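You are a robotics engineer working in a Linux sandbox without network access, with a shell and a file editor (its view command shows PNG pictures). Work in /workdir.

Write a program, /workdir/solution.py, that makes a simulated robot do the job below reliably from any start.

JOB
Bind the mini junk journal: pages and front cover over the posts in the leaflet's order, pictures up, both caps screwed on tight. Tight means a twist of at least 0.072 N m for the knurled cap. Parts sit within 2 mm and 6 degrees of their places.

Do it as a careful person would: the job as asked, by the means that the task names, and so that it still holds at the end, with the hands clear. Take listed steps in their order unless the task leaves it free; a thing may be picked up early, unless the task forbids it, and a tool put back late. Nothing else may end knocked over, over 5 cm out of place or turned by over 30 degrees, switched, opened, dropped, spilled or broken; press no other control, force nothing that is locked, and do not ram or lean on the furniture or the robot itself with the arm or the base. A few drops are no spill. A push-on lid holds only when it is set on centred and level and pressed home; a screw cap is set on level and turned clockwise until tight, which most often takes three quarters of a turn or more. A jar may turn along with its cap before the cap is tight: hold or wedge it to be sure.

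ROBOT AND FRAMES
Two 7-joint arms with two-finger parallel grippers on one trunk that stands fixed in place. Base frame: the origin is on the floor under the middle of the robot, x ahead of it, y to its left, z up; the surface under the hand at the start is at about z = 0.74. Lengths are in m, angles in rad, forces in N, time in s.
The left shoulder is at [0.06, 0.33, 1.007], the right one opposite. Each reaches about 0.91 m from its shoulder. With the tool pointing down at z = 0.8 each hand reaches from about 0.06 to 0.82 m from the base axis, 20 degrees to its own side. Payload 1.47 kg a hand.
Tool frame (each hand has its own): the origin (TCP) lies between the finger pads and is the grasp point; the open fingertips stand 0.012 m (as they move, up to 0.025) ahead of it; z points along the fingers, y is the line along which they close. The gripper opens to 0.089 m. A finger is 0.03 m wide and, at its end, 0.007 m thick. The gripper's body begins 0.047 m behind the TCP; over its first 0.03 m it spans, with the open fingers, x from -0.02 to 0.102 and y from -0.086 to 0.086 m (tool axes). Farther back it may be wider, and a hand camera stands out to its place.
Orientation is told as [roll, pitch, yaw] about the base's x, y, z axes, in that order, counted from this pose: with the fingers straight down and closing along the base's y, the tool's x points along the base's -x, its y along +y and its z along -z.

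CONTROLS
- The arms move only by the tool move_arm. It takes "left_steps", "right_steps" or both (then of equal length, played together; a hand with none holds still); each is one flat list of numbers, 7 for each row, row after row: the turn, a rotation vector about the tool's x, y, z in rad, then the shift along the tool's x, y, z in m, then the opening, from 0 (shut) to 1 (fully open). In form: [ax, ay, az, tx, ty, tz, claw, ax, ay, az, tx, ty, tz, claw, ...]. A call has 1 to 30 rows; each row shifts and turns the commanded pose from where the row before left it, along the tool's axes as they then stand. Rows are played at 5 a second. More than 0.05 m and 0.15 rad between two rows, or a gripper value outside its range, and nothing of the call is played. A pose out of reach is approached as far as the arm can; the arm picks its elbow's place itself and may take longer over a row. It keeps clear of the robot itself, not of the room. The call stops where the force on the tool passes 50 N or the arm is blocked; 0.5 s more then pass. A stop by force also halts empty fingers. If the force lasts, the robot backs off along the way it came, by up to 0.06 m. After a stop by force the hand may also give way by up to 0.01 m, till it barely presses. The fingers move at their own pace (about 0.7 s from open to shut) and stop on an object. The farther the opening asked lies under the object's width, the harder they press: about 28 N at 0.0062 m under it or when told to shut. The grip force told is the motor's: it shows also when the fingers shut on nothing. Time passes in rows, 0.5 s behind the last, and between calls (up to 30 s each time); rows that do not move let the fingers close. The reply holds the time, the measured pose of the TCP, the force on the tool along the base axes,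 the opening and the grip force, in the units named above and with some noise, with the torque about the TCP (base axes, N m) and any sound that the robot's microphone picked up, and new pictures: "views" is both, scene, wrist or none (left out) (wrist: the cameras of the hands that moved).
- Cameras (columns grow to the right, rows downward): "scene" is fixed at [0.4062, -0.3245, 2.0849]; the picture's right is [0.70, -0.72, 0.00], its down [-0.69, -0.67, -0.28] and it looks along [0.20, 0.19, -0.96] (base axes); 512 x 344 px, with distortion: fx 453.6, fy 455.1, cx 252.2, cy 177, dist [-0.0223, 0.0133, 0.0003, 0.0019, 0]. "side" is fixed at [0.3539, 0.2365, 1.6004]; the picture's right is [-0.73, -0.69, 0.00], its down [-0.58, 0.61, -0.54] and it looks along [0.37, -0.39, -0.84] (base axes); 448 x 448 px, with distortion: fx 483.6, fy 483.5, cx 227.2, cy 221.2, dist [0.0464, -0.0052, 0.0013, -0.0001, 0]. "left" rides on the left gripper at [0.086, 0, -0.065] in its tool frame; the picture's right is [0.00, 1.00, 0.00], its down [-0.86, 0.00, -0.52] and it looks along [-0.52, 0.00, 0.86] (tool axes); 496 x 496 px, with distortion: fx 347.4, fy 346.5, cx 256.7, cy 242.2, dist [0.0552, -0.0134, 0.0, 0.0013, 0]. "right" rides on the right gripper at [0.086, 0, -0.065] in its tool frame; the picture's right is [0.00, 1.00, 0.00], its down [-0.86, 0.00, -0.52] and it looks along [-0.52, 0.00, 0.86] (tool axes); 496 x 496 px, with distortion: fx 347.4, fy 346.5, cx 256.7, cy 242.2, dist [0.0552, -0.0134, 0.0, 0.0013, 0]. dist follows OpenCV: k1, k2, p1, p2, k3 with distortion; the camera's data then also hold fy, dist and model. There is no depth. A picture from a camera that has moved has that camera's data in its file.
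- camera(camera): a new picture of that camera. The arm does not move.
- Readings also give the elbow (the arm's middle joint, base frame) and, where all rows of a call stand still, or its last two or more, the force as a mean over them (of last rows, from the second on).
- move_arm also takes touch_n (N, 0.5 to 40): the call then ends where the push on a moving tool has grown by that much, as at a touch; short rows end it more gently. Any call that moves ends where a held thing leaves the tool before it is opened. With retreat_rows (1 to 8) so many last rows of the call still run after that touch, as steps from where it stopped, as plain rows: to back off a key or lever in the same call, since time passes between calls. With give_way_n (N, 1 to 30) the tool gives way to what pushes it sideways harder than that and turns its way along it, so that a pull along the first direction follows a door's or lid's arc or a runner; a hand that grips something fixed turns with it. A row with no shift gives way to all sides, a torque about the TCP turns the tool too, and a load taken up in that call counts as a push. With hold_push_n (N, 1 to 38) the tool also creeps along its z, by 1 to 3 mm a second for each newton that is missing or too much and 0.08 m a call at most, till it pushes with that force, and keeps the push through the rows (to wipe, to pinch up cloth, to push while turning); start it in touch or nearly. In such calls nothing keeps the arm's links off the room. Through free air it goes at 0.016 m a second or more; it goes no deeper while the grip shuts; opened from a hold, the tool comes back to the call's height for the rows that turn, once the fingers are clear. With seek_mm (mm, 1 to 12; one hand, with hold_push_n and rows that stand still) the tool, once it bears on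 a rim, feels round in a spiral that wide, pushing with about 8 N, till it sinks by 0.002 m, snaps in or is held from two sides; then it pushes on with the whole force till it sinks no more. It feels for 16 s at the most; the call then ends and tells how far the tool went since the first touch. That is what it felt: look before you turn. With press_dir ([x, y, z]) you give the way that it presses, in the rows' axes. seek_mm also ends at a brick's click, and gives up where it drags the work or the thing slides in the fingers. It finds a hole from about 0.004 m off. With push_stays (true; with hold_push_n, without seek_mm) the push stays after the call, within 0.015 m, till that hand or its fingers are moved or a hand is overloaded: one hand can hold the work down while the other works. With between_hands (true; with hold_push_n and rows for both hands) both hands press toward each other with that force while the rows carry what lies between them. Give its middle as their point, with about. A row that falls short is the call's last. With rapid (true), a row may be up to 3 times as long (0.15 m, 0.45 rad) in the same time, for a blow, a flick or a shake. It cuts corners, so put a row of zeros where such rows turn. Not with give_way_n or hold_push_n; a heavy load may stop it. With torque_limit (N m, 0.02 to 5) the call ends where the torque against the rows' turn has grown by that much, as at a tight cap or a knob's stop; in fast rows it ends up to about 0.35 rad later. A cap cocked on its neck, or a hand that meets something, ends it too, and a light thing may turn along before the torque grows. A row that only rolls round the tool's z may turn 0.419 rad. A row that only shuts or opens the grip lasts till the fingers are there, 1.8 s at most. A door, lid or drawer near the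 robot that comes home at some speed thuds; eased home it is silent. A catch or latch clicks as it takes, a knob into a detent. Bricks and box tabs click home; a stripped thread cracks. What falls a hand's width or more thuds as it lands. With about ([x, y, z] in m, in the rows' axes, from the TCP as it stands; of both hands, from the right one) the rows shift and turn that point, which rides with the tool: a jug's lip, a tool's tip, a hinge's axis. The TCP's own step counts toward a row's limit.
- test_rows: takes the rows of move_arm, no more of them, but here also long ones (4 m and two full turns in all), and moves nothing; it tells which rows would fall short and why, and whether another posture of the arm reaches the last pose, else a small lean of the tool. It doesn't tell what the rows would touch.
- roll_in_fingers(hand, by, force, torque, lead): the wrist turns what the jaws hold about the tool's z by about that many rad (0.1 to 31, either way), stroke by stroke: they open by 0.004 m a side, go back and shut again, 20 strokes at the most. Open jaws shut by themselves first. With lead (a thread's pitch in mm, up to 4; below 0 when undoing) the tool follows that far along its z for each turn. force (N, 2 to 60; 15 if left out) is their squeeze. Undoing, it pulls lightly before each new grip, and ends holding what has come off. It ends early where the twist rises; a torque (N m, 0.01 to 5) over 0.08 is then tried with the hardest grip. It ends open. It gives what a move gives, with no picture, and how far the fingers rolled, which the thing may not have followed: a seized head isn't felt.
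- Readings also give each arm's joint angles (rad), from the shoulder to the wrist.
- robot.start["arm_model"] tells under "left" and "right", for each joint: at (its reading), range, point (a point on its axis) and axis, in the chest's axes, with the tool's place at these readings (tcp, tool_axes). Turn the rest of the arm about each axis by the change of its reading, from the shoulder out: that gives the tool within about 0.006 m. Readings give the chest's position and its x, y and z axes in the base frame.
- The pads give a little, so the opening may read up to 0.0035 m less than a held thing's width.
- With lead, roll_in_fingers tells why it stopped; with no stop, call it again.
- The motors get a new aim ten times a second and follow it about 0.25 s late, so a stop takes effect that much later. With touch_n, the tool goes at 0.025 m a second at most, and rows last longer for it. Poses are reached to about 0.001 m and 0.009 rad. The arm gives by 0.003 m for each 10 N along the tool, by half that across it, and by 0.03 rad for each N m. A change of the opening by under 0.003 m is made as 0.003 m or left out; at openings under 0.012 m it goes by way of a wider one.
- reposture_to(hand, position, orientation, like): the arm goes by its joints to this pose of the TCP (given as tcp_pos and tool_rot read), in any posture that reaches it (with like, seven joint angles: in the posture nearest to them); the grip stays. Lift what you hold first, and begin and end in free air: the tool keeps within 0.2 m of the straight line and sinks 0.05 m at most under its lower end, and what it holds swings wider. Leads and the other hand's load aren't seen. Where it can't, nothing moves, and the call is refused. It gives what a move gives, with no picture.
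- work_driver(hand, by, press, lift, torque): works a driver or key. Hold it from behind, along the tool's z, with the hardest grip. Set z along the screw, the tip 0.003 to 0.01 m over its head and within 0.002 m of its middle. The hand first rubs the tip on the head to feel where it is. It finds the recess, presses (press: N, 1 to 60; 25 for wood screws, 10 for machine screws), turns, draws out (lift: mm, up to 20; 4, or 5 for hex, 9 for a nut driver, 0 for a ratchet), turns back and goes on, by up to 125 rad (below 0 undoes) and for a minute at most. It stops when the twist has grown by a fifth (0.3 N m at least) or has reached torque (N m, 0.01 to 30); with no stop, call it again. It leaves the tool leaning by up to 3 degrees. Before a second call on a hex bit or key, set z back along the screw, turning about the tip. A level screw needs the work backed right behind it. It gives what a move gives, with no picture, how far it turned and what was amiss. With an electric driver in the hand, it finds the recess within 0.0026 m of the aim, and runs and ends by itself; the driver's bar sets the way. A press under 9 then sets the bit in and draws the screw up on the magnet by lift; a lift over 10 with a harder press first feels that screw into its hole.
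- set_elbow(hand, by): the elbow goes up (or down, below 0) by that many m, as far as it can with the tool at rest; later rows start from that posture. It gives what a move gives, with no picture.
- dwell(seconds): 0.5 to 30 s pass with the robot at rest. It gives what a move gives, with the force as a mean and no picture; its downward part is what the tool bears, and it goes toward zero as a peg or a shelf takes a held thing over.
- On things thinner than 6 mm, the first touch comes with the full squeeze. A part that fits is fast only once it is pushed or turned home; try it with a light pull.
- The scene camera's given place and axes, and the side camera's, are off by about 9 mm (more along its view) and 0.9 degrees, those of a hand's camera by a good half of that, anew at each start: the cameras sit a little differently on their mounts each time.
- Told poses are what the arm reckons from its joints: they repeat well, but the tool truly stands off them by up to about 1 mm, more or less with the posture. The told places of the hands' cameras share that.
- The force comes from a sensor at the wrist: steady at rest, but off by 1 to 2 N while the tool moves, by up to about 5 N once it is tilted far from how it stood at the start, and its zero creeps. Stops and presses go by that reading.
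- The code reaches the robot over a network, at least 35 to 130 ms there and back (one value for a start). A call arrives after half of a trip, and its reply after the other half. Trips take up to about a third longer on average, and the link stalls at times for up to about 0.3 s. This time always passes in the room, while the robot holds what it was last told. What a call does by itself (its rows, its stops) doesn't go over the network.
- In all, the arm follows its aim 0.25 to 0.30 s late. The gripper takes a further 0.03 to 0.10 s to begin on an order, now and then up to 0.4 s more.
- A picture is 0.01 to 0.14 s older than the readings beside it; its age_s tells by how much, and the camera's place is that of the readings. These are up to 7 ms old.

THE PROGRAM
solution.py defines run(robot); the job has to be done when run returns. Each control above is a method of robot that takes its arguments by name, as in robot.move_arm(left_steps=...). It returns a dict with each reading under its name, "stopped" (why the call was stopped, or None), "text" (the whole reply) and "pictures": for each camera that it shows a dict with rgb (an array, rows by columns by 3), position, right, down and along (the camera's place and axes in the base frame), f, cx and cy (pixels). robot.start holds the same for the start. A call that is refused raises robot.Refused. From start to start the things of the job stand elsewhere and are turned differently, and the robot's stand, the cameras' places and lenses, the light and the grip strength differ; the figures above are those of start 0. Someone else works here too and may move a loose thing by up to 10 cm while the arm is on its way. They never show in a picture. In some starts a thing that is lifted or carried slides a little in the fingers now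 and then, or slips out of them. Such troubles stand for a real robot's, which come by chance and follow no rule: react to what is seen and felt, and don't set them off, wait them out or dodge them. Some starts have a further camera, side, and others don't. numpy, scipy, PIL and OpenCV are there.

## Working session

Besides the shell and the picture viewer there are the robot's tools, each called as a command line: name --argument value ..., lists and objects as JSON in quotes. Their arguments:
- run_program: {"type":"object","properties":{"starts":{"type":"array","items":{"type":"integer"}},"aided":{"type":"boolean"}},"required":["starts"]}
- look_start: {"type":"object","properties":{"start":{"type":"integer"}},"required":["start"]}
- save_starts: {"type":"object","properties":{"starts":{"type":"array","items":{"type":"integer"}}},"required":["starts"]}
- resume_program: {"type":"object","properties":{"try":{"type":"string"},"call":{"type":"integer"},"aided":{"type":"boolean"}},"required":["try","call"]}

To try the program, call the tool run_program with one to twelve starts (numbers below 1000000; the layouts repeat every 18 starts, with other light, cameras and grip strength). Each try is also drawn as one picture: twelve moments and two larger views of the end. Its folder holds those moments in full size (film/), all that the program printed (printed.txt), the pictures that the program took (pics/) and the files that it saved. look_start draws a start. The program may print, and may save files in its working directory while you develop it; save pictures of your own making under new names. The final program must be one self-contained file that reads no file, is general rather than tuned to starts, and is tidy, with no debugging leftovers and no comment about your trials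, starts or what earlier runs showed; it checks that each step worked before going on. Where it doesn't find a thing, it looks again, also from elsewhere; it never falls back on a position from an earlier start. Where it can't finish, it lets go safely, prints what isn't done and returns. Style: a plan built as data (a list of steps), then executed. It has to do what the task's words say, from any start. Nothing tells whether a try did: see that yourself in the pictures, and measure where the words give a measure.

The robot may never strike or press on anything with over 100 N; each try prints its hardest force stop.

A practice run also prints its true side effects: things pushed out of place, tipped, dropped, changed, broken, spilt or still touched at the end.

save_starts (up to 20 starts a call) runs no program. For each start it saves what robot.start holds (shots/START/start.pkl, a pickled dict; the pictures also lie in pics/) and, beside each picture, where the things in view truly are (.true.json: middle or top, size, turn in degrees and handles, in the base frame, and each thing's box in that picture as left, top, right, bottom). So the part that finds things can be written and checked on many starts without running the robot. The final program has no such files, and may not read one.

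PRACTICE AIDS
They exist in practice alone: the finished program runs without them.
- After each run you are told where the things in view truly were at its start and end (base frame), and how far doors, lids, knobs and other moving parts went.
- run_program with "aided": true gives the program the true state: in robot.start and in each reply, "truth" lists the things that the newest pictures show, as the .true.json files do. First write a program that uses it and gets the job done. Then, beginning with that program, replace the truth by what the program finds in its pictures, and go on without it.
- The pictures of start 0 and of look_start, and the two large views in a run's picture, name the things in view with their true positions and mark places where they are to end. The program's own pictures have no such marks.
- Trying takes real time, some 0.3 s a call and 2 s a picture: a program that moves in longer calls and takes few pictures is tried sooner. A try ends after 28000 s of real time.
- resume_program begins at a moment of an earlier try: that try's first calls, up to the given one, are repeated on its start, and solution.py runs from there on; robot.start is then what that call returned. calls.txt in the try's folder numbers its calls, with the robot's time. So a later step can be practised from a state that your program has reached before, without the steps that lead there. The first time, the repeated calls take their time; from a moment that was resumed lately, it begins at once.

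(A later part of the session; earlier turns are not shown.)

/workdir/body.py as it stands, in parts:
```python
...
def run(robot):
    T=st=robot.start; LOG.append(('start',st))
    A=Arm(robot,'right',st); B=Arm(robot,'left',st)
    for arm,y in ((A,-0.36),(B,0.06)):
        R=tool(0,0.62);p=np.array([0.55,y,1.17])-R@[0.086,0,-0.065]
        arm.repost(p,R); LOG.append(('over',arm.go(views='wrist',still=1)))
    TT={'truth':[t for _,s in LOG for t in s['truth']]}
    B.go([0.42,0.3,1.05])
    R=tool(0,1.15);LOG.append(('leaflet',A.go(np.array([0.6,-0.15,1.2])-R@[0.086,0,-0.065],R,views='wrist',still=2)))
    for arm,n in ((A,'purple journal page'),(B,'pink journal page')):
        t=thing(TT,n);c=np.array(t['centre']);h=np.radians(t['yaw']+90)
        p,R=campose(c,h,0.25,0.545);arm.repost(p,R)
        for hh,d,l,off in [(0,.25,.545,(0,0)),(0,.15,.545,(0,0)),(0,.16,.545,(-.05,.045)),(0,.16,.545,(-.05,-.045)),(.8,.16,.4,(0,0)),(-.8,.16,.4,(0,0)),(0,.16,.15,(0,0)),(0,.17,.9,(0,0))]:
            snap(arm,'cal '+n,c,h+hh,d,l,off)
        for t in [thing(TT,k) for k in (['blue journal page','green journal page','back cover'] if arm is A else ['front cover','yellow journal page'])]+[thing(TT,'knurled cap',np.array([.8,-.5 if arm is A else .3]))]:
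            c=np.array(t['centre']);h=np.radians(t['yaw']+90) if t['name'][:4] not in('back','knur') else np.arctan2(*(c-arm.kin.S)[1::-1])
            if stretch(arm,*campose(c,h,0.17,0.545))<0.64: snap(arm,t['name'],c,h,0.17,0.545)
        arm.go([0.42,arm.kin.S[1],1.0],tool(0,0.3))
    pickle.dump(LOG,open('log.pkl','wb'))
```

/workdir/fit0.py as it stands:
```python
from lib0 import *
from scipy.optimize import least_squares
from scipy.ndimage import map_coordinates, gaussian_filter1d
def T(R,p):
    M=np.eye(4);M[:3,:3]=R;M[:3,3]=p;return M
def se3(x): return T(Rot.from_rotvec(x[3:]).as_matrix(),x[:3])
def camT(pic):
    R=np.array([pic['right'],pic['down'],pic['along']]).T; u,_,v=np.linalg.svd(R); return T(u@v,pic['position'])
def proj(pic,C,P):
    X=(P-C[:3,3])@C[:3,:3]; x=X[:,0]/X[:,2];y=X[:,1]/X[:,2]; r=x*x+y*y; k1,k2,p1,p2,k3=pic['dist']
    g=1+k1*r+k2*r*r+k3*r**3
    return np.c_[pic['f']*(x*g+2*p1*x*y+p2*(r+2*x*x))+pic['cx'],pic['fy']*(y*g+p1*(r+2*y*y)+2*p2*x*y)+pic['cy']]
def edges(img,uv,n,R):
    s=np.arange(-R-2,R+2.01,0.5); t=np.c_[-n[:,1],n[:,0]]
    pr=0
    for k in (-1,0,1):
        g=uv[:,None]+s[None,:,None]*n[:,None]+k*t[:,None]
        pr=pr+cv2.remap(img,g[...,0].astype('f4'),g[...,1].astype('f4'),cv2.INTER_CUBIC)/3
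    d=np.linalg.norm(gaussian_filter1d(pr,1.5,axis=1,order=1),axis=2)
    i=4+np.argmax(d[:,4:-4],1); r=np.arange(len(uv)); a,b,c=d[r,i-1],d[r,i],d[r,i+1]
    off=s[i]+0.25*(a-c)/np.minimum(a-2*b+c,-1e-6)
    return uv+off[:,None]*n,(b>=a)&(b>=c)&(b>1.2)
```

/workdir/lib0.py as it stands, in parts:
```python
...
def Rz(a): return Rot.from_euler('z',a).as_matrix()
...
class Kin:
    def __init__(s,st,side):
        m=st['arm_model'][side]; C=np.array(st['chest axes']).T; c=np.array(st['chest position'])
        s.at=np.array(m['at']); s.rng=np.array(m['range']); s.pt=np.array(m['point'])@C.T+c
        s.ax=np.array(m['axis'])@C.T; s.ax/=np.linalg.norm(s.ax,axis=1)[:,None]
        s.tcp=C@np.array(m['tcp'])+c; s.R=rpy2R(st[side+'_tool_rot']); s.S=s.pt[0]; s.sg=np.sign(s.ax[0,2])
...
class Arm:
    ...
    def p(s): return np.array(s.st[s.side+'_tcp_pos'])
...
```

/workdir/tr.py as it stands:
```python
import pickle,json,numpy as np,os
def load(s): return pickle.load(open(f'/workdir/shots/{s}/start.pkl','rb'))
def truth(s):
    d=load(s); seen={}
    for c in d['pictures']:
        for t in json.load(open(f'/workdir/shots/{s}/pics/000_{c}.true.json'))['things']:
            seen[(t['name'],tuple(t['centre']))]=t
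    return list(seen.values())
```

View /workdir/v/a.png

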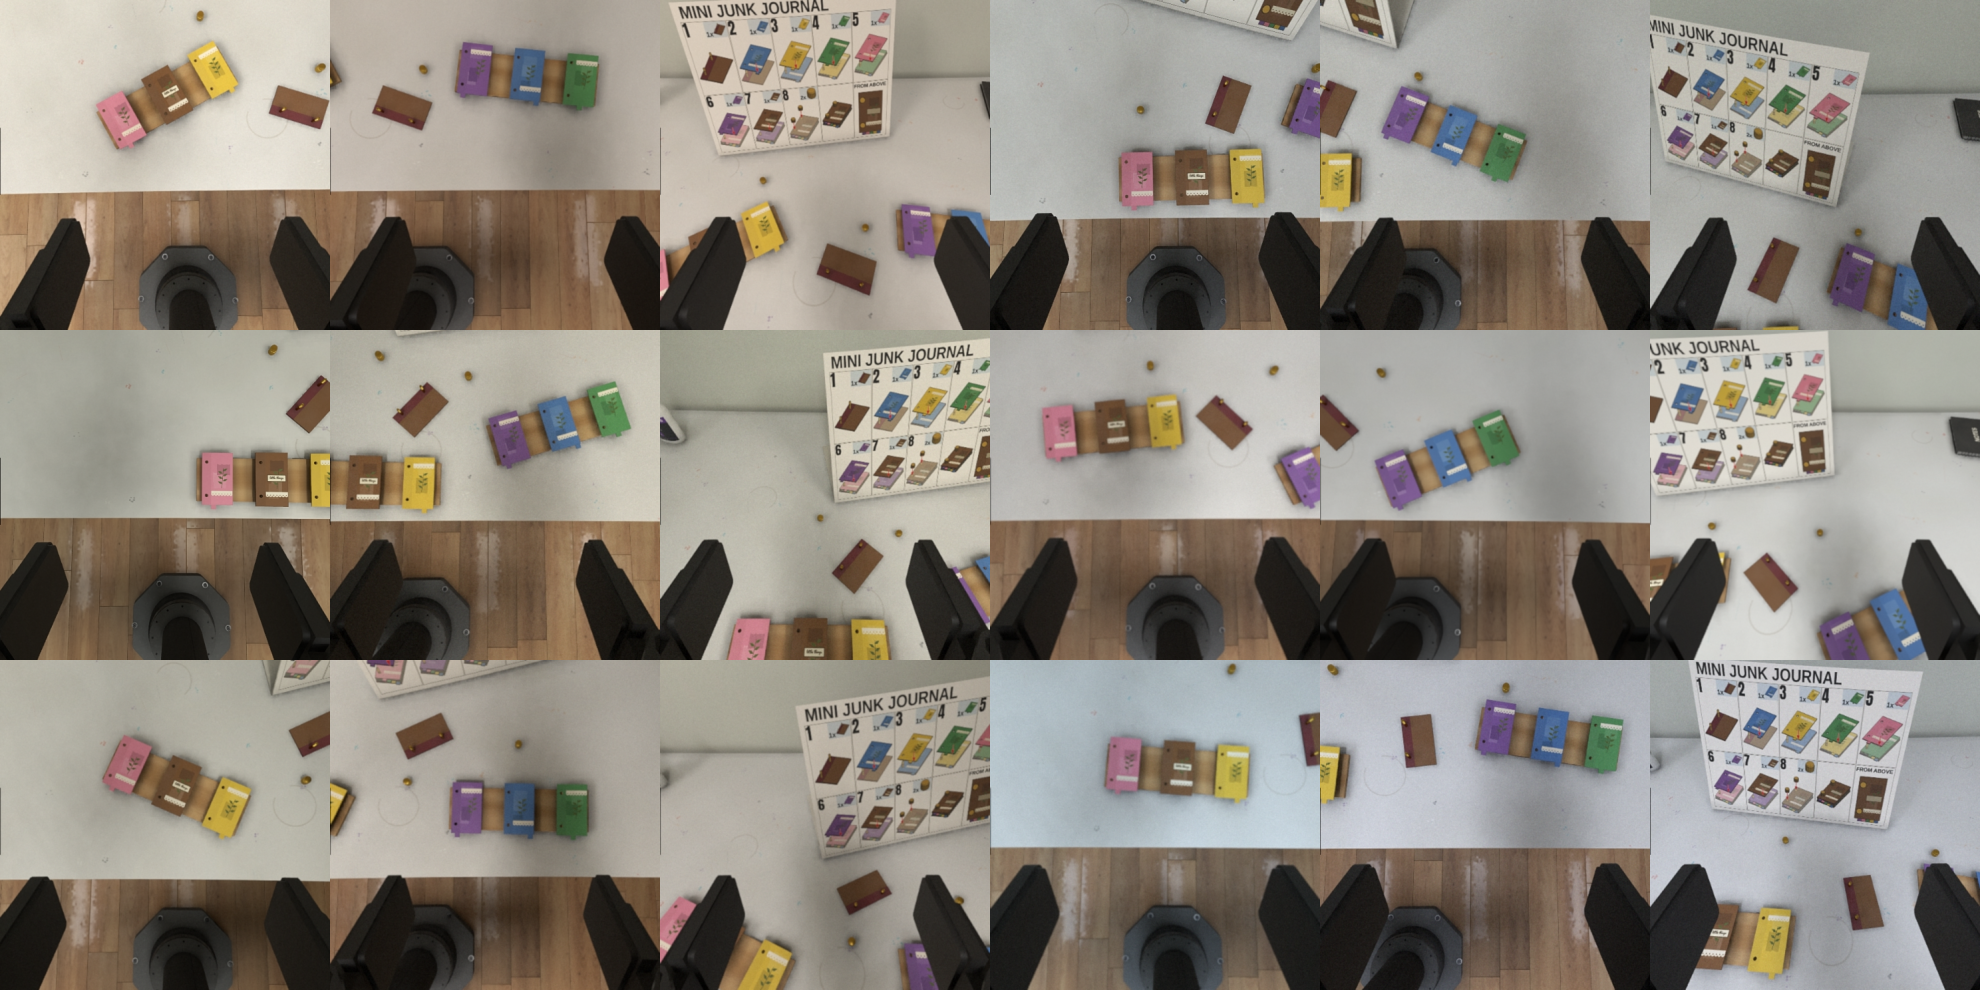

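```bash
cd /workdir; cat > t3.py <<'E'
from fit0 import *
import glob,collections
from tr import truth
def white(rgb):
    x=rgb[::4,::4].reshape(-1,3).astype(float)+1; L=np.log(x); c=L-L.mean(1,keepdims=True); lum=x.mean(1)
    m=(np.abs(c).max(1)<0.14)&(lum>70)
    c0=np.median(c[m],0); m=(np.abs(c-c0).max(1)<0.04)&(lum>70)
    return np.exp(np.median(c[m],0))*np.percentile(lum[m],75)
S=collections.defaultdict(list);W=[]
for d in sorted(glob.glob('runs/008_*')):
    s=int(d.split('start')[1]);L=pickle.load(open(d+'/log.pkl','rb'));TT=truth(s)
    for tag,st in L[1:]:
        pic=list(st['pictures'].values())[0];C=camT(pic);w=white(pic['rgb']);W.append(np.r_[np.log(w[0]/w[1]),np.log(w[2]/w[1]),w[1]])
        im=cv2.GaussianBlur(pic['rgb'].astype('f4'),(0,0),1)/w
        for t in TT:
            n=t['name'].split()[0]; M=Rz(np.radians(t['yaw'])); c=np.array(t['centre']);c[2]=t['foot_top_z'][1]
            if n=='back': c[2]=.743;pp=[('back',.008,0),('back',.008,.025),('back',.008,-.025),('band',-.0195,0)]
            elif n=='drying': c[2]=.746;pp=[('wood',x,y) for x in(-.047,.047) for y in(-.02,0,.02)]
            elif n=='knurled': c[2]=.748;pp=[('brass',0,0)]
            else: pp=[(n,-.012,0),(n,-.012,.015),(n,0,.037)]
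            for k,x,y in pp:
                u=proj(pic,C,(c+M@[x,y,0])[None])[0]
                if 5<u[0]<490 and 5<u[1]<285:
                    v=im[int(u[1]),int(u[0])]
                    if np.log(v.max()/v.min())>.2:S[k].append([np.log(v[0]/v[1]),np.log(v[2]/v[1]),v.max()])
print('white',np.percentile(W,[0,50,100],axis=0).round(2).T.tolist())
for k,v in S.items(): print(k,len(v),np.percentile(v,[3,15,50,85,97],axis=0).round(2).T.tolist())
E
python3 t3.py
```

```text
white [[-0.07, 0.01, 0.06], [-0.11, -0.05, 0.04], [134.79, 180.01, 241.72]]
back 201 [[0.27, 0.29, 0.3, 0.32, 0.33], [-0.36, -0.33, -0.3, -0.28, -0.25], [0.45, 0.5, 0.56, 0.59, 0.61]]
band 60 [[0.54, 0.58, 0.6, 0.63, 0.65], [-0.0, 0.02, 0.05, 0.06, 0.07], [0.39, 0.43, 0.5, 0.53, 0.54]]
blue 329 [[-0.39, -0.36, -0.32, -0.27, -0.15], [0.21, 0.29, 0.35, 0.37, 0.38], [0.61, 0.69, 0.81, 0.9, 0.97]]
green 115 [[-0.48, -0.47, -0.44, 0.23, 0.43], [-0.5, -0.44, -0.41, -0.33, 0.13], [0.41, 0.51, 0.59, 0.7, 0.93]]
purple 324 [[0.21, 0.27, 0.3, 0.32, 0.34], [0.14, 0.42, 0.47, 0.5, 0.52], [0.52, 0.61, 0.7, 0.78, 0.82]]
brass 123 [[0.11, 0.16, 0.25, 0.29, 0.32], [-1.24, -1.08, -0.85, -0.34, -0.05], [0.51, 0.56, 0.64, 0.74, 0.89]]
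wood 1037 [[0.17, 0.19, 0.23, 0.26, 0.28], [-0.42, -0.38, -0.33, -0.3, -0.25], [0.55, 0.66, 0.76, 0.85, 0.92]]
yellow 110 [[0.06, 0.13, 0.15, 0.16, 0.19], [-0.97, -0.94, -0.89, -0.67, -0.18], [0.7, 0.85, 0.99, 1.06, 1.12]]
pink 383 [[0.23, 0.41, 0.46, 0.48, 0.49], [0.11, 0.13, 0.15, 0.16, 0.29], [0.65, 0.82, 0.92, 1.03, 1.12]]
front 308 [[0.21, 0.29, 0.31, 0.34, 0.35], [-0.43, -0.39, -0.33, -0.29, -0.25], [0.43, 0.49, 0.55, 0.61, 0.66]]
```

```bash
mkdir -p /workdir/src; cd /workdir; cat > src/a_head.py <<'E'
"""Binds the mini junk journal.

The hands survey the table, calibrate their cameras on a page and read the leaflet.  From
that a plan (a list of steps) is built, and then carried out with a check after every step.
Lengths are in m, angles in rad, poses are 4 x 4 matrices in the base frame.
"""
from dataclasses import dataclass, field

import cv2
import numpy as np
from scipy.ndimage import gaussian_filter1d
from scipy.optimize import least_squares
from scipy.spatial.transform import Rotation

# ---------------------------------------------------------------- the kit and the robot

TABLE_Z = 0.74
RISER_HEIGHT = 0.018
HOLES = np.array([[-0.019, 0.03], [-0.019, -0.03]])     # also the posts, in a sheet's frame
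HOLE_RADIUS = 0.0028
BAND_EDGE = -0.011                                      # the back cover's spine band ends here
POST_HEIGHT = 0.024
POST_PROFILE = [(0.0024, -0.006), (0.0024, -0.0007), (0.0017, 0.0)]     # radius, height over tip
CAP_PROFILE = [(0.0064, 0.0), (0.0064, 0.0105), (0.0056, 0.012), (0.002, 0.013)]

# log(red / green) and log(blue / green), with the table top as white
COLOURS = {"blue": (-0.32, 0.35), "green": (-0.44, -0.41), "purple": (0.30, 0.47),
           "pink": (0.46, 0.15), "yellow": (0.15, -0.89), "brown": (0.32, -0.32),
           "maroon": (0.60, 0.04), "brass": (0.24, -0.95)}
PAGE_COLOURS = ("blue", "green", "pink", "purple", "yellow")

FULL_OPENING = 0.0888
FINGER_HALF_WIDTH = 0.015
CAMERA_PLACE = np.array([0.086, 0.0, -0.065])
CAMERA_TILT = 0.544
TOOL_DOWN = np.diag([-1.0, 1.0, -1.0])
UP = np.array([0.0, 0.0, 1.0])


class Trouble(Exception):
    """A step did not work out; it may be tried again."""


@dataclass
class Sheet:
    """A page or a cover.  Its frame lies in the middle of its top face, with y along the
    spine and the holes toward -x."""
    name: str
    colour: str
    width: float
    length: float
    thickness: float
    pose: np.ndarray = None


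# ---------------------------------------------------------------- geometry

def frame(rotation=np.eye(3), position=(0.0, 0.0, 0.0)):
    pose = np.eye(4)
    pose[:3, :3], pose[:3, 3] = rotation, position
    return pose


def turn(vector):
    return cv2.Rodrigues(np.asarray(vector, float))[0]


def turn_vector(rotation):
    return Rotation.from_matrix(rotation).as_rotvec()


def nudge(six):
    return frame(turn(six[3:]), six[:3])


def flat_pose(x, y, z, yaw):
    return frame(turn(UP * yaw), (x, y, z))


def shifted(pose, offset):
    return frame(pose[:3, :3], pose[:3, 3] + offset)


def apply(pose, points):
    return np.asarray(points) @ pose[:3, :3].T + pose[:3, 3]


def yaw_of(pose):
    return np.arctan2(pose[1, 0], pose[0, 0])


def tilt_of(pose):
    return np.arccos(np.clip(pose[2, 2], -1.0, 1.0))


def wrap(angle):
    return (angle + np.pi) % (2 * np.pi) - np.pi


def direction(heading):
    return np.array([np.cos(heading), np.sin(heading), 0.0])


def gap(a, b):
    """Horizontal distance of two points."""
    return float(np.hypot(a[0] - b[0], a[1] - b[1]))


def ring(count):
    angles = np.linspace(0, 2 * np.pi, count, endpoint=False)
    return np.c_[np.cos(angles), np.sin(angles), np.zeros(count)]


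E
cat > src/b_vision.py <<'E'
# ---------------------------------------------------------------- pictures

class View:
    """A picture of a hand camera.  `mount` corrects the told place of the camera."""

    def __init__(self, picture, mount):
        self.rgb = np.asarray(picture["rgb"], np.float32)
        u, _, v = np.linalg.svd(np.array([picture[k] for k in ("right", "down", "along")]).T)
        self.told = frame(u @ v, picture["position"])
        self.mount = mount
        self.focal = np.array([picture["f"], picture.get("fy", picture["f"])])
        self.centre = np.array([picture["cx"], picture["cy"]])
        self.lens = np.array(picture.get("dist", np.zeros(5)), float)
        balanced = (cv2.GaussianBlur(self.rgb, (0, 0), 0.9) + 1) / self._white()
        logs = np.log(balanced)
        self.chroma = np.dstack([logs[..., 0] - logs[..., 1], logs[..., 2] - logs[..., 1]])
        self.saturation = np.linalg.norm(self.chroma, axis=2)
        self.brightness = balanced.max(axis=2)
        self.clear = self._not_fingers()

    def _white(self):
        pixels = self.rgb[::4, ::4].reshape(-1, 3) + 1
        tint = np.log(pixels) - np.log(pixels).mean(axis=1, keepdims=True)
        level = pixels.mean(axis=1)
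        grey = (np.abs(tint).max(axis=1) < 0.14) & (level > 70)
        if grey.sum() < 100:
            return np.full(3, 180.0, np.float32)
        return np.exp(np.median(tint[grey], axis=0)) * np.percentile(level[grey], 75)

    def _not_fingers(self):
        dark = ((self.brightness < 0.33) & (self.saturation < 0.25)) | (self.brightness < 0.13)
        dark = cv2.morphologyEx(dark.astype(np.uint8), cv2.MORPH_OPEN, np.ones((5, 5)))
        _, labels = cv2.connectedComponents(dark)
        fingers = np.isin(labels, labels[-1][labels[-1] > 0]).astype(np.uint8)
        clear = 1 - cv2.dilate(fingers, np.ones((9, 9)))
        clear[:3], clear[-3:], clear[:, :3], clear[:, -3:] = 0, 0, 0, 0
        return clear.astype(np.float32)

    @property
    def pose(self):
        return self.told @ self.mount

    @property
    def eye(self):
        return self.pose[:3, 3]

    def project(self, points, mount=None):
        pose = self.pose if mount is None else self.told @ mount
        local = (points - pose[:3, 3]) @ pose[:3, :3]
        depth = np.maximum(local[..., 2], 1e-3)
        x, y = np.clip(local[..., 0] / depth, -1.5, 1.5), np.clip(local[..., 1] / depth, -1.5, 1.5)
        k1, k2, p1, p2, k3 = self.lens
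        r = x * x + y * y
        gain = 1 + r * (k1 + r * (k2 + r * k3))
        bent = np.stack([x * gain + 2 * p1 * x * y + p2 * (r + 2 * x * x),
                         y * gain + 2 * p2 * x * y + p1 * (r + 2 * y * y)], axis=-1)
        return bent * self.focal + self.centre

    def ray(self, pixel):
        bent = ((np.asarray(pixel, float) - self.centre) / self.focal).reshape(1, 1, 2)
        ray = self.pose[:3, :3] @ np.r_[cv2.undistortPoints(bent, np.eye(3), self.lens).ravel(), 1]
        return ray / np.linalg.norm(ray)

    def likeness(self, colour):
        """How much each pixel looks like the colour, 0 to 1."""
        if colour == "table":
            return ramp(self.saturation, 0.2, 0.12) * ramp(self.brightness, 0.35, 0.45)
        a, b = COLOURS[colour]
        off = np.abs(wrap(np.arctan2(self.chroma[..., 1], self.chroma[..., 0]) - np.arctan2(b, a)))
        slack = {"brown": 0.14, "maroon": 0.2, "pink": 0.22, "yellow": 0.2, "brass": 0.25}
        slack = slack.get(colour, 0.35)
        like = ramp(off, 1.4 * slack, 0.6 * slack)
        like *= ramp(self.saturation / np.hypot(a, b), 0.35, 0.55)
        if colour == "brown":
            like *= ramp(self.brightness, 0.85, 0.7)
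        return like.astype(np.float32)

    def sample(self, image, points):
        return lookup(image, self.project(points))


def ramp(values, zero, one):
    return np.clip((values - zero) / (one - zero), 0.0, 1.0)


def lookup(image, pixels, how=cv2.INTER_LINEAR):
    grid = pixels.astype(np.float32)
    if grid.ndim == 2:
        return cv2.remap(image, grid[None], None, how)[0]
    return cv2.remap(image, grid, None, how)


def plane_grid(centre, radius, step):
    """A level square of points; rows run along x and columns along y."""
    span = np.arange(-round(radius / step), round(radius / step) + 1) * step
    x, y = np.meshgrid(span, span, indexing="ij")
    return np.dstack([x + centre[0], y + centre[1], np.full_like(x, centre[2])])


# ---------------------------------------------------------------- finding things roughly

def search_sheet(view, sheet, centre, radius, allowed=None):
    """Best match of the sheet's coloured rectangle on the level of `centre`: (score, pose)."""
    step = 0.002
    grid = plane_grid(centre, radius + 0.06, step)
    clear = view.sample(view.clear, grid)
    own = view.sample(view.likeness(sheet.colour), grid) * clear
    band = view.sample(view.likeness("maroon"), grid) * clear * (sheet.colour == "brown")
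    inside = np.hypot(*(grid[..., :2] - centre[:2]).transpose(2, 0, 1)) <= radius
    if allowed is not None:
        inside &= allowed(grid)
    inside &= cv2.blur(own, (21, 21)) > 0.15
    if not inside.any():
        return 0.0, None
    rows, cols = np.nonzero(inside)
    window = np.s_[max(rows.min() - 33, 0):rows.max() + 34, max(cols.min() - 33, 0):cols.max() + 34]
    grid, clear, own, band, inside = (a[window] for a in (grid, clear, own, band, inside))

    def share(image, mask):
        kernel = mask.astype(np.float32) / mask.sum()
        seen = cv2.filter2D(clear, -1, kernel, borderType=cv2.BORDER_CONSTANT)
        return cv2.filter2D(image, -1, kernel, borderType=cv2.BORDER_CONSTANT) / np.maximum(seen, 0.7)

    patch = plane_grid((0, 0, 0), 0.066, step)
    is_back = sheet.name == "back cover"
    best = (0.0, None)
    for yaw in np.arange(0, 2 * np.pi if is_back else np.pi, np.pi / 30):
        x, y, _ = (patch @ turn(UP * yaw)).transpose(2, 0, 1)
        out = np.maximum(np.abs(x) - sheet.width / 2, np.abs(y) - sheet.length / 2)
        if is_back:
            score = (0.6 * share(own, (out < 0) & (x > BAND_EDGE)) - 0.3
                     + 0.7 * share(band, (out < 0) & (x < BAND_EDGE)))
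        else:
            score = share(own - band, out < 0)
        score = (score - 0.7 * share(own + band, (out > 0.001) & (out < 0.009))) * inside
        index = np.unravel_index(np.argmax(score), score.shape)
        if score[index] > best[0]:
            best = (float(score[index]), flat_pose(*grid[index], yaw))
    return best


def search_caps(view, centre, radius):
    """Places on the level of `centre` where a brass thing of a cap's size is seen."""
    step = 0.001
    grid = plane_grid(centre, radius + 0.02, step)
    clear = view.sample(view.clear, grid)
    brass = view.sample(view.likeness("brass"), grid) * clear > 0.5
    brass = cv2.morphologyEx(brass.astype(np.uint8), cv2.MORPH_CLOSE, np.ones((3, 3)))
    brass = cv2.morphologyEx(brass, cv2.MORPH_OPEN, np.ones((3, 3)))
    count, labels, stats, _ = cv2.connectedComponentsWithStats(brass)
    found = []
    for label in range(1, count):
        if 70 < stats[label, cv2.CC_STAT_AREA] < 420:
            cells = np.argwhere(labels == label)
            short, long = sorted(cv2.minAreaRect(cells.astype(np.float32))[1])
            place = grid[labels == label].mean(axis=0)
            if short > 8 and long < 30 and gap(place, centre) < radius:
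                found.append(place)
    return sorted(found, key=lambda place: gap(place, centre))


# ---------------------------------------------------------------- fitting shapes to edges

def sheet_edges(sheet, eye):
    """Points of the outline as seen from `eye` (the sheet's frame), with outward normals."""
    points, normals = [], []
    for nx, ny, count in ((1, 0, 26), (-1, 0, 26), (0, 1, 16), (0, -1, 16)):
        normal = np.array([nx, ny, 0.0])
        middle = normal * (sheet.width / 2, sheet.length / 2, 0)
        if (eye - middle) @ normal > 0:
            middle[2] = -sheet.thickness
        along = np.array([ny * sheet.width, nx * sheet.length, 0])
        points.append(middle + np.linspace(-0.46, 0.46, count)[:, None] * along)
        normals.append(np.tile(normal, (count, 1)))
    normals = np.vstack(normals)
    return np.vstack(points), np.cross(UP, normals), normals


def hole_edges():
    normals = np.vstack([ring(14)] * 2)
    points = np.repeat(np.c_[HOLES, [0, 0]], 14, axis=0) + HOLE_RADIUS * normals
    return points, np.cross(UP, normals), -normals


def round_edges(profile, base, eye, with_foot=True):
    """The silhouette of an upright turned part, as points, tangents and outward normals."""
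    rims = np.vstack([base + radius * ring(48) + UP * height for radius, height in profile])
    look = (base - eye) / np.linalg.norm(base - eye)
    across = np.linalg.svd(look[None])[2][1:]
    rays = rims - eye
    seen = (rays @ across.T) / (rays @ look)[:, None]
    hull = cv2.convexHull((seen * 1e3).astype(np.float32), returnPoints=False).ravel()
    points, tangents = [], []
    for i, j in zip(hull, np.roll(hull, -1)):
        if with_foot or max(i, j) >= 48:
            side = rims[j] - rims[i]
            count = max(1, round(np.linalg.norm(side) / 0.0008))
            points += [rims[i] + side * (k + 0.5) / count for k in range(count)]
            tangents += [side / np.linalg.norm(side)] * count
    points, tangents = np.array(points), np.array(tangents)
    normals = np.cross(tangents, look)
    normals *= np.sign(np.sum(normals * (points - points.mean(axis=0)), axis=1))[:, None]
    return points, tangents, normals


def joined(*edge_sets):
    return tuple(np.vstack(parts) for parts in zip(*edge_sets))


@dataclass
class Edges:
    """Model points (in a thing's frame) matched with edges of one picture."""
    view: View
    points: np.ndarray
    pixels: np.ndarray
    normals: np.ndarray
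    found: np.ndarray
    visible: np.ndarray

    def misses(self, pose, mount=None):
        pixels = self.view.project(apply(pose, self.points), mount)
        return np.sum((pixels - self.pixels) * self.normals, axis=1)

    def support(self, pose, within=0.8):
        """The share of the visible outline that lies on an edge."""
        hits = self.found & (np.abs(self.misses(pose)) < within)
        return hits.sum() / max(self.visible.sum(), len(hits) / 2)


def match_edges(view, model, pose, reach, mask=None):
    """Looks across the outline for the strongest edge within `reach` pixels; with `mask`,
    for the place where that mask ends."""
    points, tangents, outward = model(apply(np.linalg.inv(pose), view.eye))
    pixels = view.project(apply(pose, points))
    along = view.project(apply(pose, points + 1e-4 * tangents)) - pixels
    along /= np.maximum(np.linalg.norm(along, axis=1, keepdims=True), 1e-9)
    normals = along[:, ::-1] * (1, -1)
    away = view.project(apply(pose, points + 1e-4 * outward)) - pixels
    normals *= np.where(np.sum(normals * away, axis=1) < 0, -1, 1)[:, None]
    steps = np.arange(-reach - 2, reach + 2.01, 0.5)
    lines = pixels[:, None] + steps[None, :, None] * normals[:, None]
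    image = view.rgb if mask is None else mask
    profiles = sum(lookup(image, lines + k * along[:, None], cv2.INTER_CUBIC) for k in (-1, 0, 1)) / 3
    if mask is None:
        strength = np.linalg.norm(gaussian_filter1d(profiles, 1.5, axis=1, order=1), axis=2)
    else:
        strength = -100 * gaussian_filter1d(profiles, 3, axis=1, order=1)
    peak = 4 + np.argmax(strength[:, 4:-4], axis=1)
    before, top, after = (strength[np.arange(len(peak)), peak + k] for k in (-1, 0, 1))
    offset = steps[peak] + np.clip(0.25 * (before - after) / np.minimum(before - 2 * top + after, -1e-6), -1, 1)
    edge = pixels + offset[:, None] * normals
    visible = lookup(view.clear, pixels) > 0.9
    found = visible & (top >= np.maximum(before, after)) & (top > (1.0 if mask is None else 3.0))
    return Edges(view, points, edge, normals, found & (lookup(view.clear, edge) > 0.9), visible)


def solve_pose(edges, pose, prior, slack, scale):
    """The pose that fits the edges best, held to `prior` as loosely as `slack` (six values)."""
    slack = np.asarray(slack)
    offset = np.linalg.inv(prior) @ pose
    x = np.r_[offset[:3, 3], turn_vector(offset[:3, :3])]
    for _ in range(6):
        misses = edges.misses(prior @ nudge(x))
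        slopes = np.array([edges.misses(prior @ nudge(x + d)) - misses for d in np.eye(6) * 1e-6]).T / 1e-6
        weights = edges.found / (1 + (misses / scale) ** 2) / scale ** 2
        matrix = slopes.T @ (slopes * weights[:, None]) + np.diag(slack ** -2.0)
        x -= np.linalg.solve(matrix, slopes.T @ (weights * misses) + x / slack ** 2)
    return prior @ nudge(x)


def fit(view, model, pose, slack, reaches, mask=None):
    """Fits a model from coarse to fine: (pose, edges)."""
    prior = pose
    for reach in reaches:
        edges = match_edges(view, model, pose, reach, mask)
        pose = solve_pose(edges, pose, prior, slack, max(0.35, reach / 5))
    return pose, edges


LYING = (0.02, 0.02, 0.02, 0.002, 0.002, 0.2)       # level, at any height
ON_LEVEL = (0.02, 0.02, 1e-5, 1e-4, 1e-4, 0.2)      # level, at a known height
LOOSE = (0.02, 0.02, 0.02, 0.15, 0.15, 0.2)         # may also be tilted


def sheet_model(sheet):
    def model(eye):
        outline = sheet_edges(sheet, eye)
        return outline if sheet.name == "back cover" else joined(outline, hole_edges())
    return model


def sheet_mask(view, sheet):
    mask = view.likeness(sheet.colour)
    return np.maximum(mask, view.likeness("maroon")) if sheet.name == "back cover" else mask


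def hole_contrast(view, pose):
    """How plainly the holes (or posts) show at their places."""
    contrast = 0.0
    for hole in np.c_[HOLES, [0, 0]]:
        inner, outer = (np.log(view.sample(view.rgb, apply(pose, hole + r * ring(16))) + 10)
                        for r in (0.0018, 0.0045))
        contrast += np.linalg.norm(inner - np.median(outer, axis=0), axis=1).mean()
        contrast -= np.linalg.norm(outer - np.median(outer, axis=0), axis=1).mean()
    return contrast


def fit_sheet(view, sheet, pose, slack, either_way=True):
    """Refines a rough pose of a sheet by its outline and holes: (pose, edges)."""
    pose, _ = fit(view, lambda eye: sheet_edges(sheet, eye), pose, slack, (20, 12, 6, 4),
                  sheet_mask(view, sheet))
    pose, _ = fit(view, lambda eye: sheet_edges(sheet, eye), pose, slack, (3, 2))
    other_way = pose @ flat_pose(0, 0, 0, np.pi)
    if either_way and sheet.name != "back cover" and hole_contrast(view, other_way) > hole_contrast(view, pose):
        pose = other_way
    return fit(view, sheet_model(sheet), pose, slack, (2, 1.5))


def solve_mount(matches, pose, mount):
    """The camera's mount and a lying sheet's pose that explain several views of it."""
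    def misses(x):
        new_pose, new_mount = pose @ flat_pose(*x[6:]), mount @ nudge(x[:6])
        return np.concatenate([m.misses(new_pose, new_mount)[m.found] for m in matches] + [x[:6] / 0.02])
    x = least_squares(misses, np.zeros(10), loss="soft_l1", f_scale=0.3, x_scale=1e-3).x
    return pose @ flat_pose(*x[6:]), mount @ nudge(x[:6])


E
cat > t4.py <<'E'
exec(open('src/a_head.py').read()+open('src/b_vision.py').read())
import glob,pickle,time
from tr import truth
def sheets():
    S={c:Sheet(c+' page',c,.0544,.094,.002) for c in PAGE_COLOURS}
    S['front']=Sheet('front cover','brown',.056,.096,.003);S['back']=Sheet('back cover','brown',.056,.096,.003);return S
if __name__=='__main__':
  S=sheets()
  for d in sorted(glob.glob('runs/008_*')):
    s=int(d.split('start')[1]);L=pickle.load(open(d+'/log.pkl','rb'));TT={t['name'].split()[0]:t for t in truth(s)}
    V=[View(list(L[i][1]['pictures'].values())[0],np.eye(4)) for i in (1,2)];t0=time.time();o=[]
    for k,sh in S.items():
        r=[search_sheet(v,sh,np.array([.7,v.eye[1],.743 if k=='back' else .76]),.33) for v in V]
        i=int(r[1][0]>r[0][0]);sc,p=r[i];p,e=fit_sheet(V[i],sh,p,ON_LEVEL)
        o.append('%s %.2f/%.2f %2d %3d %.1f'%(k[:2],sc,r[1-i][0],1e3*gap(p[:3,3],TT[k]['centre']),np.degrees(wrap(yaw_of(p)-np.radians(TT[k]['yaw']))),e.support(p)))
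    print(s,'|'.join(o),[len(search_caps(v,np.array([.7,v.eye[1],.747]),.35)) for v in V],round(time.time()-t0,1))
E
python3 t4.py
```

```text
1 bl 0.88/0.00  3   0 1.0|gr 0.88/0.00  3   0 0.9|pi 0.82/0.00  1   0 0.6|pu 0.88/0.88  2   0 0.9|ye 0.88/0.00  2   0 0.8|fr 0.78/0.65 389  86 0.6|ba 0.80/0.73  2   0 1.0 [2, 3] 10.0
13 bl 0.85/0.00  1   0 0.8|gr 0.87/0.00  2   0 0.5|pi 0.84/0.08  5   0 1.0|pu 0.87/0.00  2   0 0.5|ye 0.87/0.26  2   0 0.9|fr 0.80/0.68 334 113 0.6|ba 0.74/0.64  5   0 0.7 [2, 1] 8.6
14 bl 0.85/0.00 12   0 0.8|gr 0.87/0.00 10   0 0.8|pi 0.86/0.00  8   0 1.0|pu 0.86/0.84 11   0 0.8|ye 0.88/0.00  9   0 1.0|fr 0.86/0.68 406 -75 0.5|ba 0.71/0.29  7   0 1.0 [1, 1] 13.4
17 bl 0.85/0.00 13   0 0.9|gr 0.87/0.00 14   1 0.6|pi 0.83/0.10 13   0 0.7|pu 0.85/0.00 12   0 0.9|ye 0.85/0.65 12   0 0.9|fr 0.74/0.66 216 -85 0.6|ba 0.76/0.40  8   0 1.0 [2, 1] 7.6
18 bl 0.86/0.00 10   0 0.9|gr 0.90/0.00 10   0 0.7|pi 0.83/0.00  2   0 0.9|pu 0.87/0.00  8   0 0.9|ye 0.88/0.00  1   0 0.8|fr 0.87/0.70 336 152 0.7|ba 0.78/0.72  2   1 1.0 [1, 2] 9.8
2 bl 0.86/0.00  3   0 0.8|gr 0.86/0.00  2   0 0.8|pi 0.84/0.00  3   0 1.0|pu 0.88/0.86  6   0 0.8|ye 0.90/0.88  4   0 1.0|fr 0.78/0.67 288  89 0.6|ba 0.74/0.61  2   0 1.0 [2, 3] 13.8
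3 bl 0.84/0.00  5   0 0.8|gr 0.87/0.00  5   0 0.7|pi 0.84/0.09  8   0 1.0|pu 0.85/0.00  4   0 0.8|ye 0.87/0.86  7   0 0.9|fr 0.83/0.70 252 -111 0.8|ba 0.79/0.72  4   0 1.0 [3, 1] 12.8
4 bl 0.86/0.00 13  -1 0.9|gr 0.88/0.00 13  -1 0.9|pi 0.87/0.00  4   0 1.0|pu 0.86/0.00 14  -1 1.0|ye 0.89/0.86  4   0 0.9|fr 0.78/0.69 251 -114 0.5|ba 0.77/0.07 14  -1 1.0 [2, 1] 7.1
5 bl 0.84/0.00 10   0 0.5|gr 0.87/0.00 13   0 0.5|pi 0.84/0.00 10   0 1.0|pu 0.85/0.00  8   0 0.8|ye 0.90/0.78  6   0 0.8|fr 0.81/0.72 98 -89 0.6|ba 0.74/0.73  5   0 0.8 [2, 1] 10.0
6 bl 0.87/0.00  2   0 1.0|gr 0.89/0.00  1   0 0.9|pi 0.84/0.00 19   0 1.0|pu 0.87/0.86  5   0 0.8|ye 0.88/0.00 15   0 1.0|fr 0.79/0.70 464 102 0.6|ba 0.79/0.69 11   0 1.0 [1, 2] 8.2
7 bl 0.87/0.00  3   0 0.8|gr 0.88/0.00  3   0 0.8|pi 0.87/0.00  3   0 0.7|pu 0.88/0.86  4   0 0.7|ye 0.89/0.00  3   0 0.8|fr 0.84/0.72 378  -5 0.6|ba 0.69/0.65  1   0 0.8 [1, 2] 10.4
8 bl 0.83/0.00 11   0 0.5|gr 0.87/0.00 11   0 0.6|pi 0.84/0.00  5   0 0.9|pu 0.84/0.00 11   0 0.5|ye 0.90/0.86  4   1 0.6|fr 0.75/0.71 325 -101 0.5|ba 0.77/0.70  3   0 1.0 [3, 1] 13.5
```

```bash
cd /workdir; ls . src runs; wc -l src/*
```

```text
.:
body.py
common.py
fit0.py
lib0.py
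m.py
mont.py
pics
runs
shots
solution.py
src
start0
t1.py
t2.py
t3.py
t4.py
tr.py
v
x004.npy

runs:
002_start0
004_start0
005_start0
006_start0
007_start0
008_start1
008_start13
008_start14
008_start17
008_start18
008_start2
008_start3
008_start4
008_start5
008_start6
008_start7
008_start8

src:
a_head.py
b_vision.py
  113 src/a_head.py
  327 src/b_vision.py
  440 total
```

```bash
cd /workdir && ls && cat src/a_head.py
```

```text
body.py
common.py
fit0.py
lib0.py
m.py
mont.py
pics
runs
shots
solution.py
src
start0
t1.py
t2.py
t3.py
t4.py
tr.py
v
x004.npy
"""Binds the mini junk journal.

The hands survey the table, calibrate their cameras on a page and read the leaflet.  From
that a plan (a list of steps) is built, and then carried out with a check after every step.
Lengths are in m, angles in rad, poses are 4 x 4 matrices in the base frame.
"""
from dataclasses import dataclass, field

import cv2
import numpy as np
from scipy.ndimage import gaussian_filter1d
from scipy.optimize import least_squares
from scipy.spatial.transform import Rotation

# ---------------------------------------------------------------- the kit and the robot

TABLE_Z = 0.74
RISER_HEIGHT = 0.018
HOLES = np.array([[-0.019, 0.03], [-0.019, -0.03]])     # also the posts, in a sheet's frame
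HOLE_RADIUS = 0.0028
BAND_EDGE = -0.011                                      # the back cover's spine band ends here
POST_HEIGHT = 0.024
POST_PROFILE = [(0.0024, -0.006), (0.0024, -0.0007), (0.0017, 0.0)]     # radius, height over tip
CAP_PROFILE = [(0.0064, 0.0), (0.0064, 0.0105), (0.0056, 0.012), (0.002, 0.013)]

# log(red / green) and log(blue / green), with the table top as white
COLOURS = {"blue": (-0.32, 0.35), "green": (-0.44, -0.41), "purple": (0.30, 0.47),
           "pink": (0.46, 0.15), "yellow": (0.15, -0.89), "brown": (0.32, -0.32),
           "maroon": (0.60, 0.04), "brass": (0.24, -0.95)}
PAGE_COLOURS = ("blue", "green", "pink", "purple", "yellow")

FULL_OPENING = 0.0888
FINGER_HALF_WIDTH = 0.015
CAMERA_PLACE = np.array([0.086, 0.0, -0.065])
CAMERA_TILT = 0.544
TOOL_DOWN = np.diag([-1.0, 1.0, -1.0])
UP = np.array([0.0, 0.0, 1.0])


class Trouble(Exception):
    """A step did not work out; it may be tried again."""


@dataclass
class Sheet:
    """A page or a cover.  Its frame lies in the middle of its top face, with y along the
    spine and the holes toward -x."""
    name: str
    colour: str
    width: float
    length: float
    thickness: float
    pose: np.ndarray = None


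# ---------------------------------------------------------------- geometry

def frame(rotation=np.eye(3), position=(0.0, 0.0, 0.0)):
    pose = np.eye(4)
    pose[:3, :3], pose[:3, 3] = rotation, position
    return pose


def turn(vector):
    return cv2.Rodrigues(np.asarray(vector, float))[0]


def turn_vector(rotation):
    return Rotation.from_matrix(rotation).as_rotvec()


def nudge(six):
    return frame(turn(six[3:]), six[:3])


def flat_pose(x, y, z, yaw):
    return frame(turn(UP * yaw), (x, y, z))


def shifted(pose, offset):
    return frame(pose[:3, :3], pose[:3, 3] + offset)


def apply(pose, points):
    return np.asarray(points) @ pose[:3, :3].T + pose[:3, 3]


def yaw_of(pose):
    return np.arctan2(pose[1, 0], pose[0, 0])


def tilt_of(pose):
    return np.arccos(np.clip(pose[2, 2], -1.0, 1.0))


def wrap(angle):
    return (angle + np.pi) % (2 * np.pi) - np.pi


def direction(heading):
    return np.array([np.cos(heading), np.sin(heading), 0.0])


def gap(a, b):
    """Horizontal distance of two points."""
    return float(np.hypot(a[0] - b[0], a[1] - b[1]))


def ring(count):
    angles = np.linspace(0, 2 * np.pi, count, endpoint=False)
    return np.c_[np.cos(angles), np.sin(angles), np.zeros(count)]
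```

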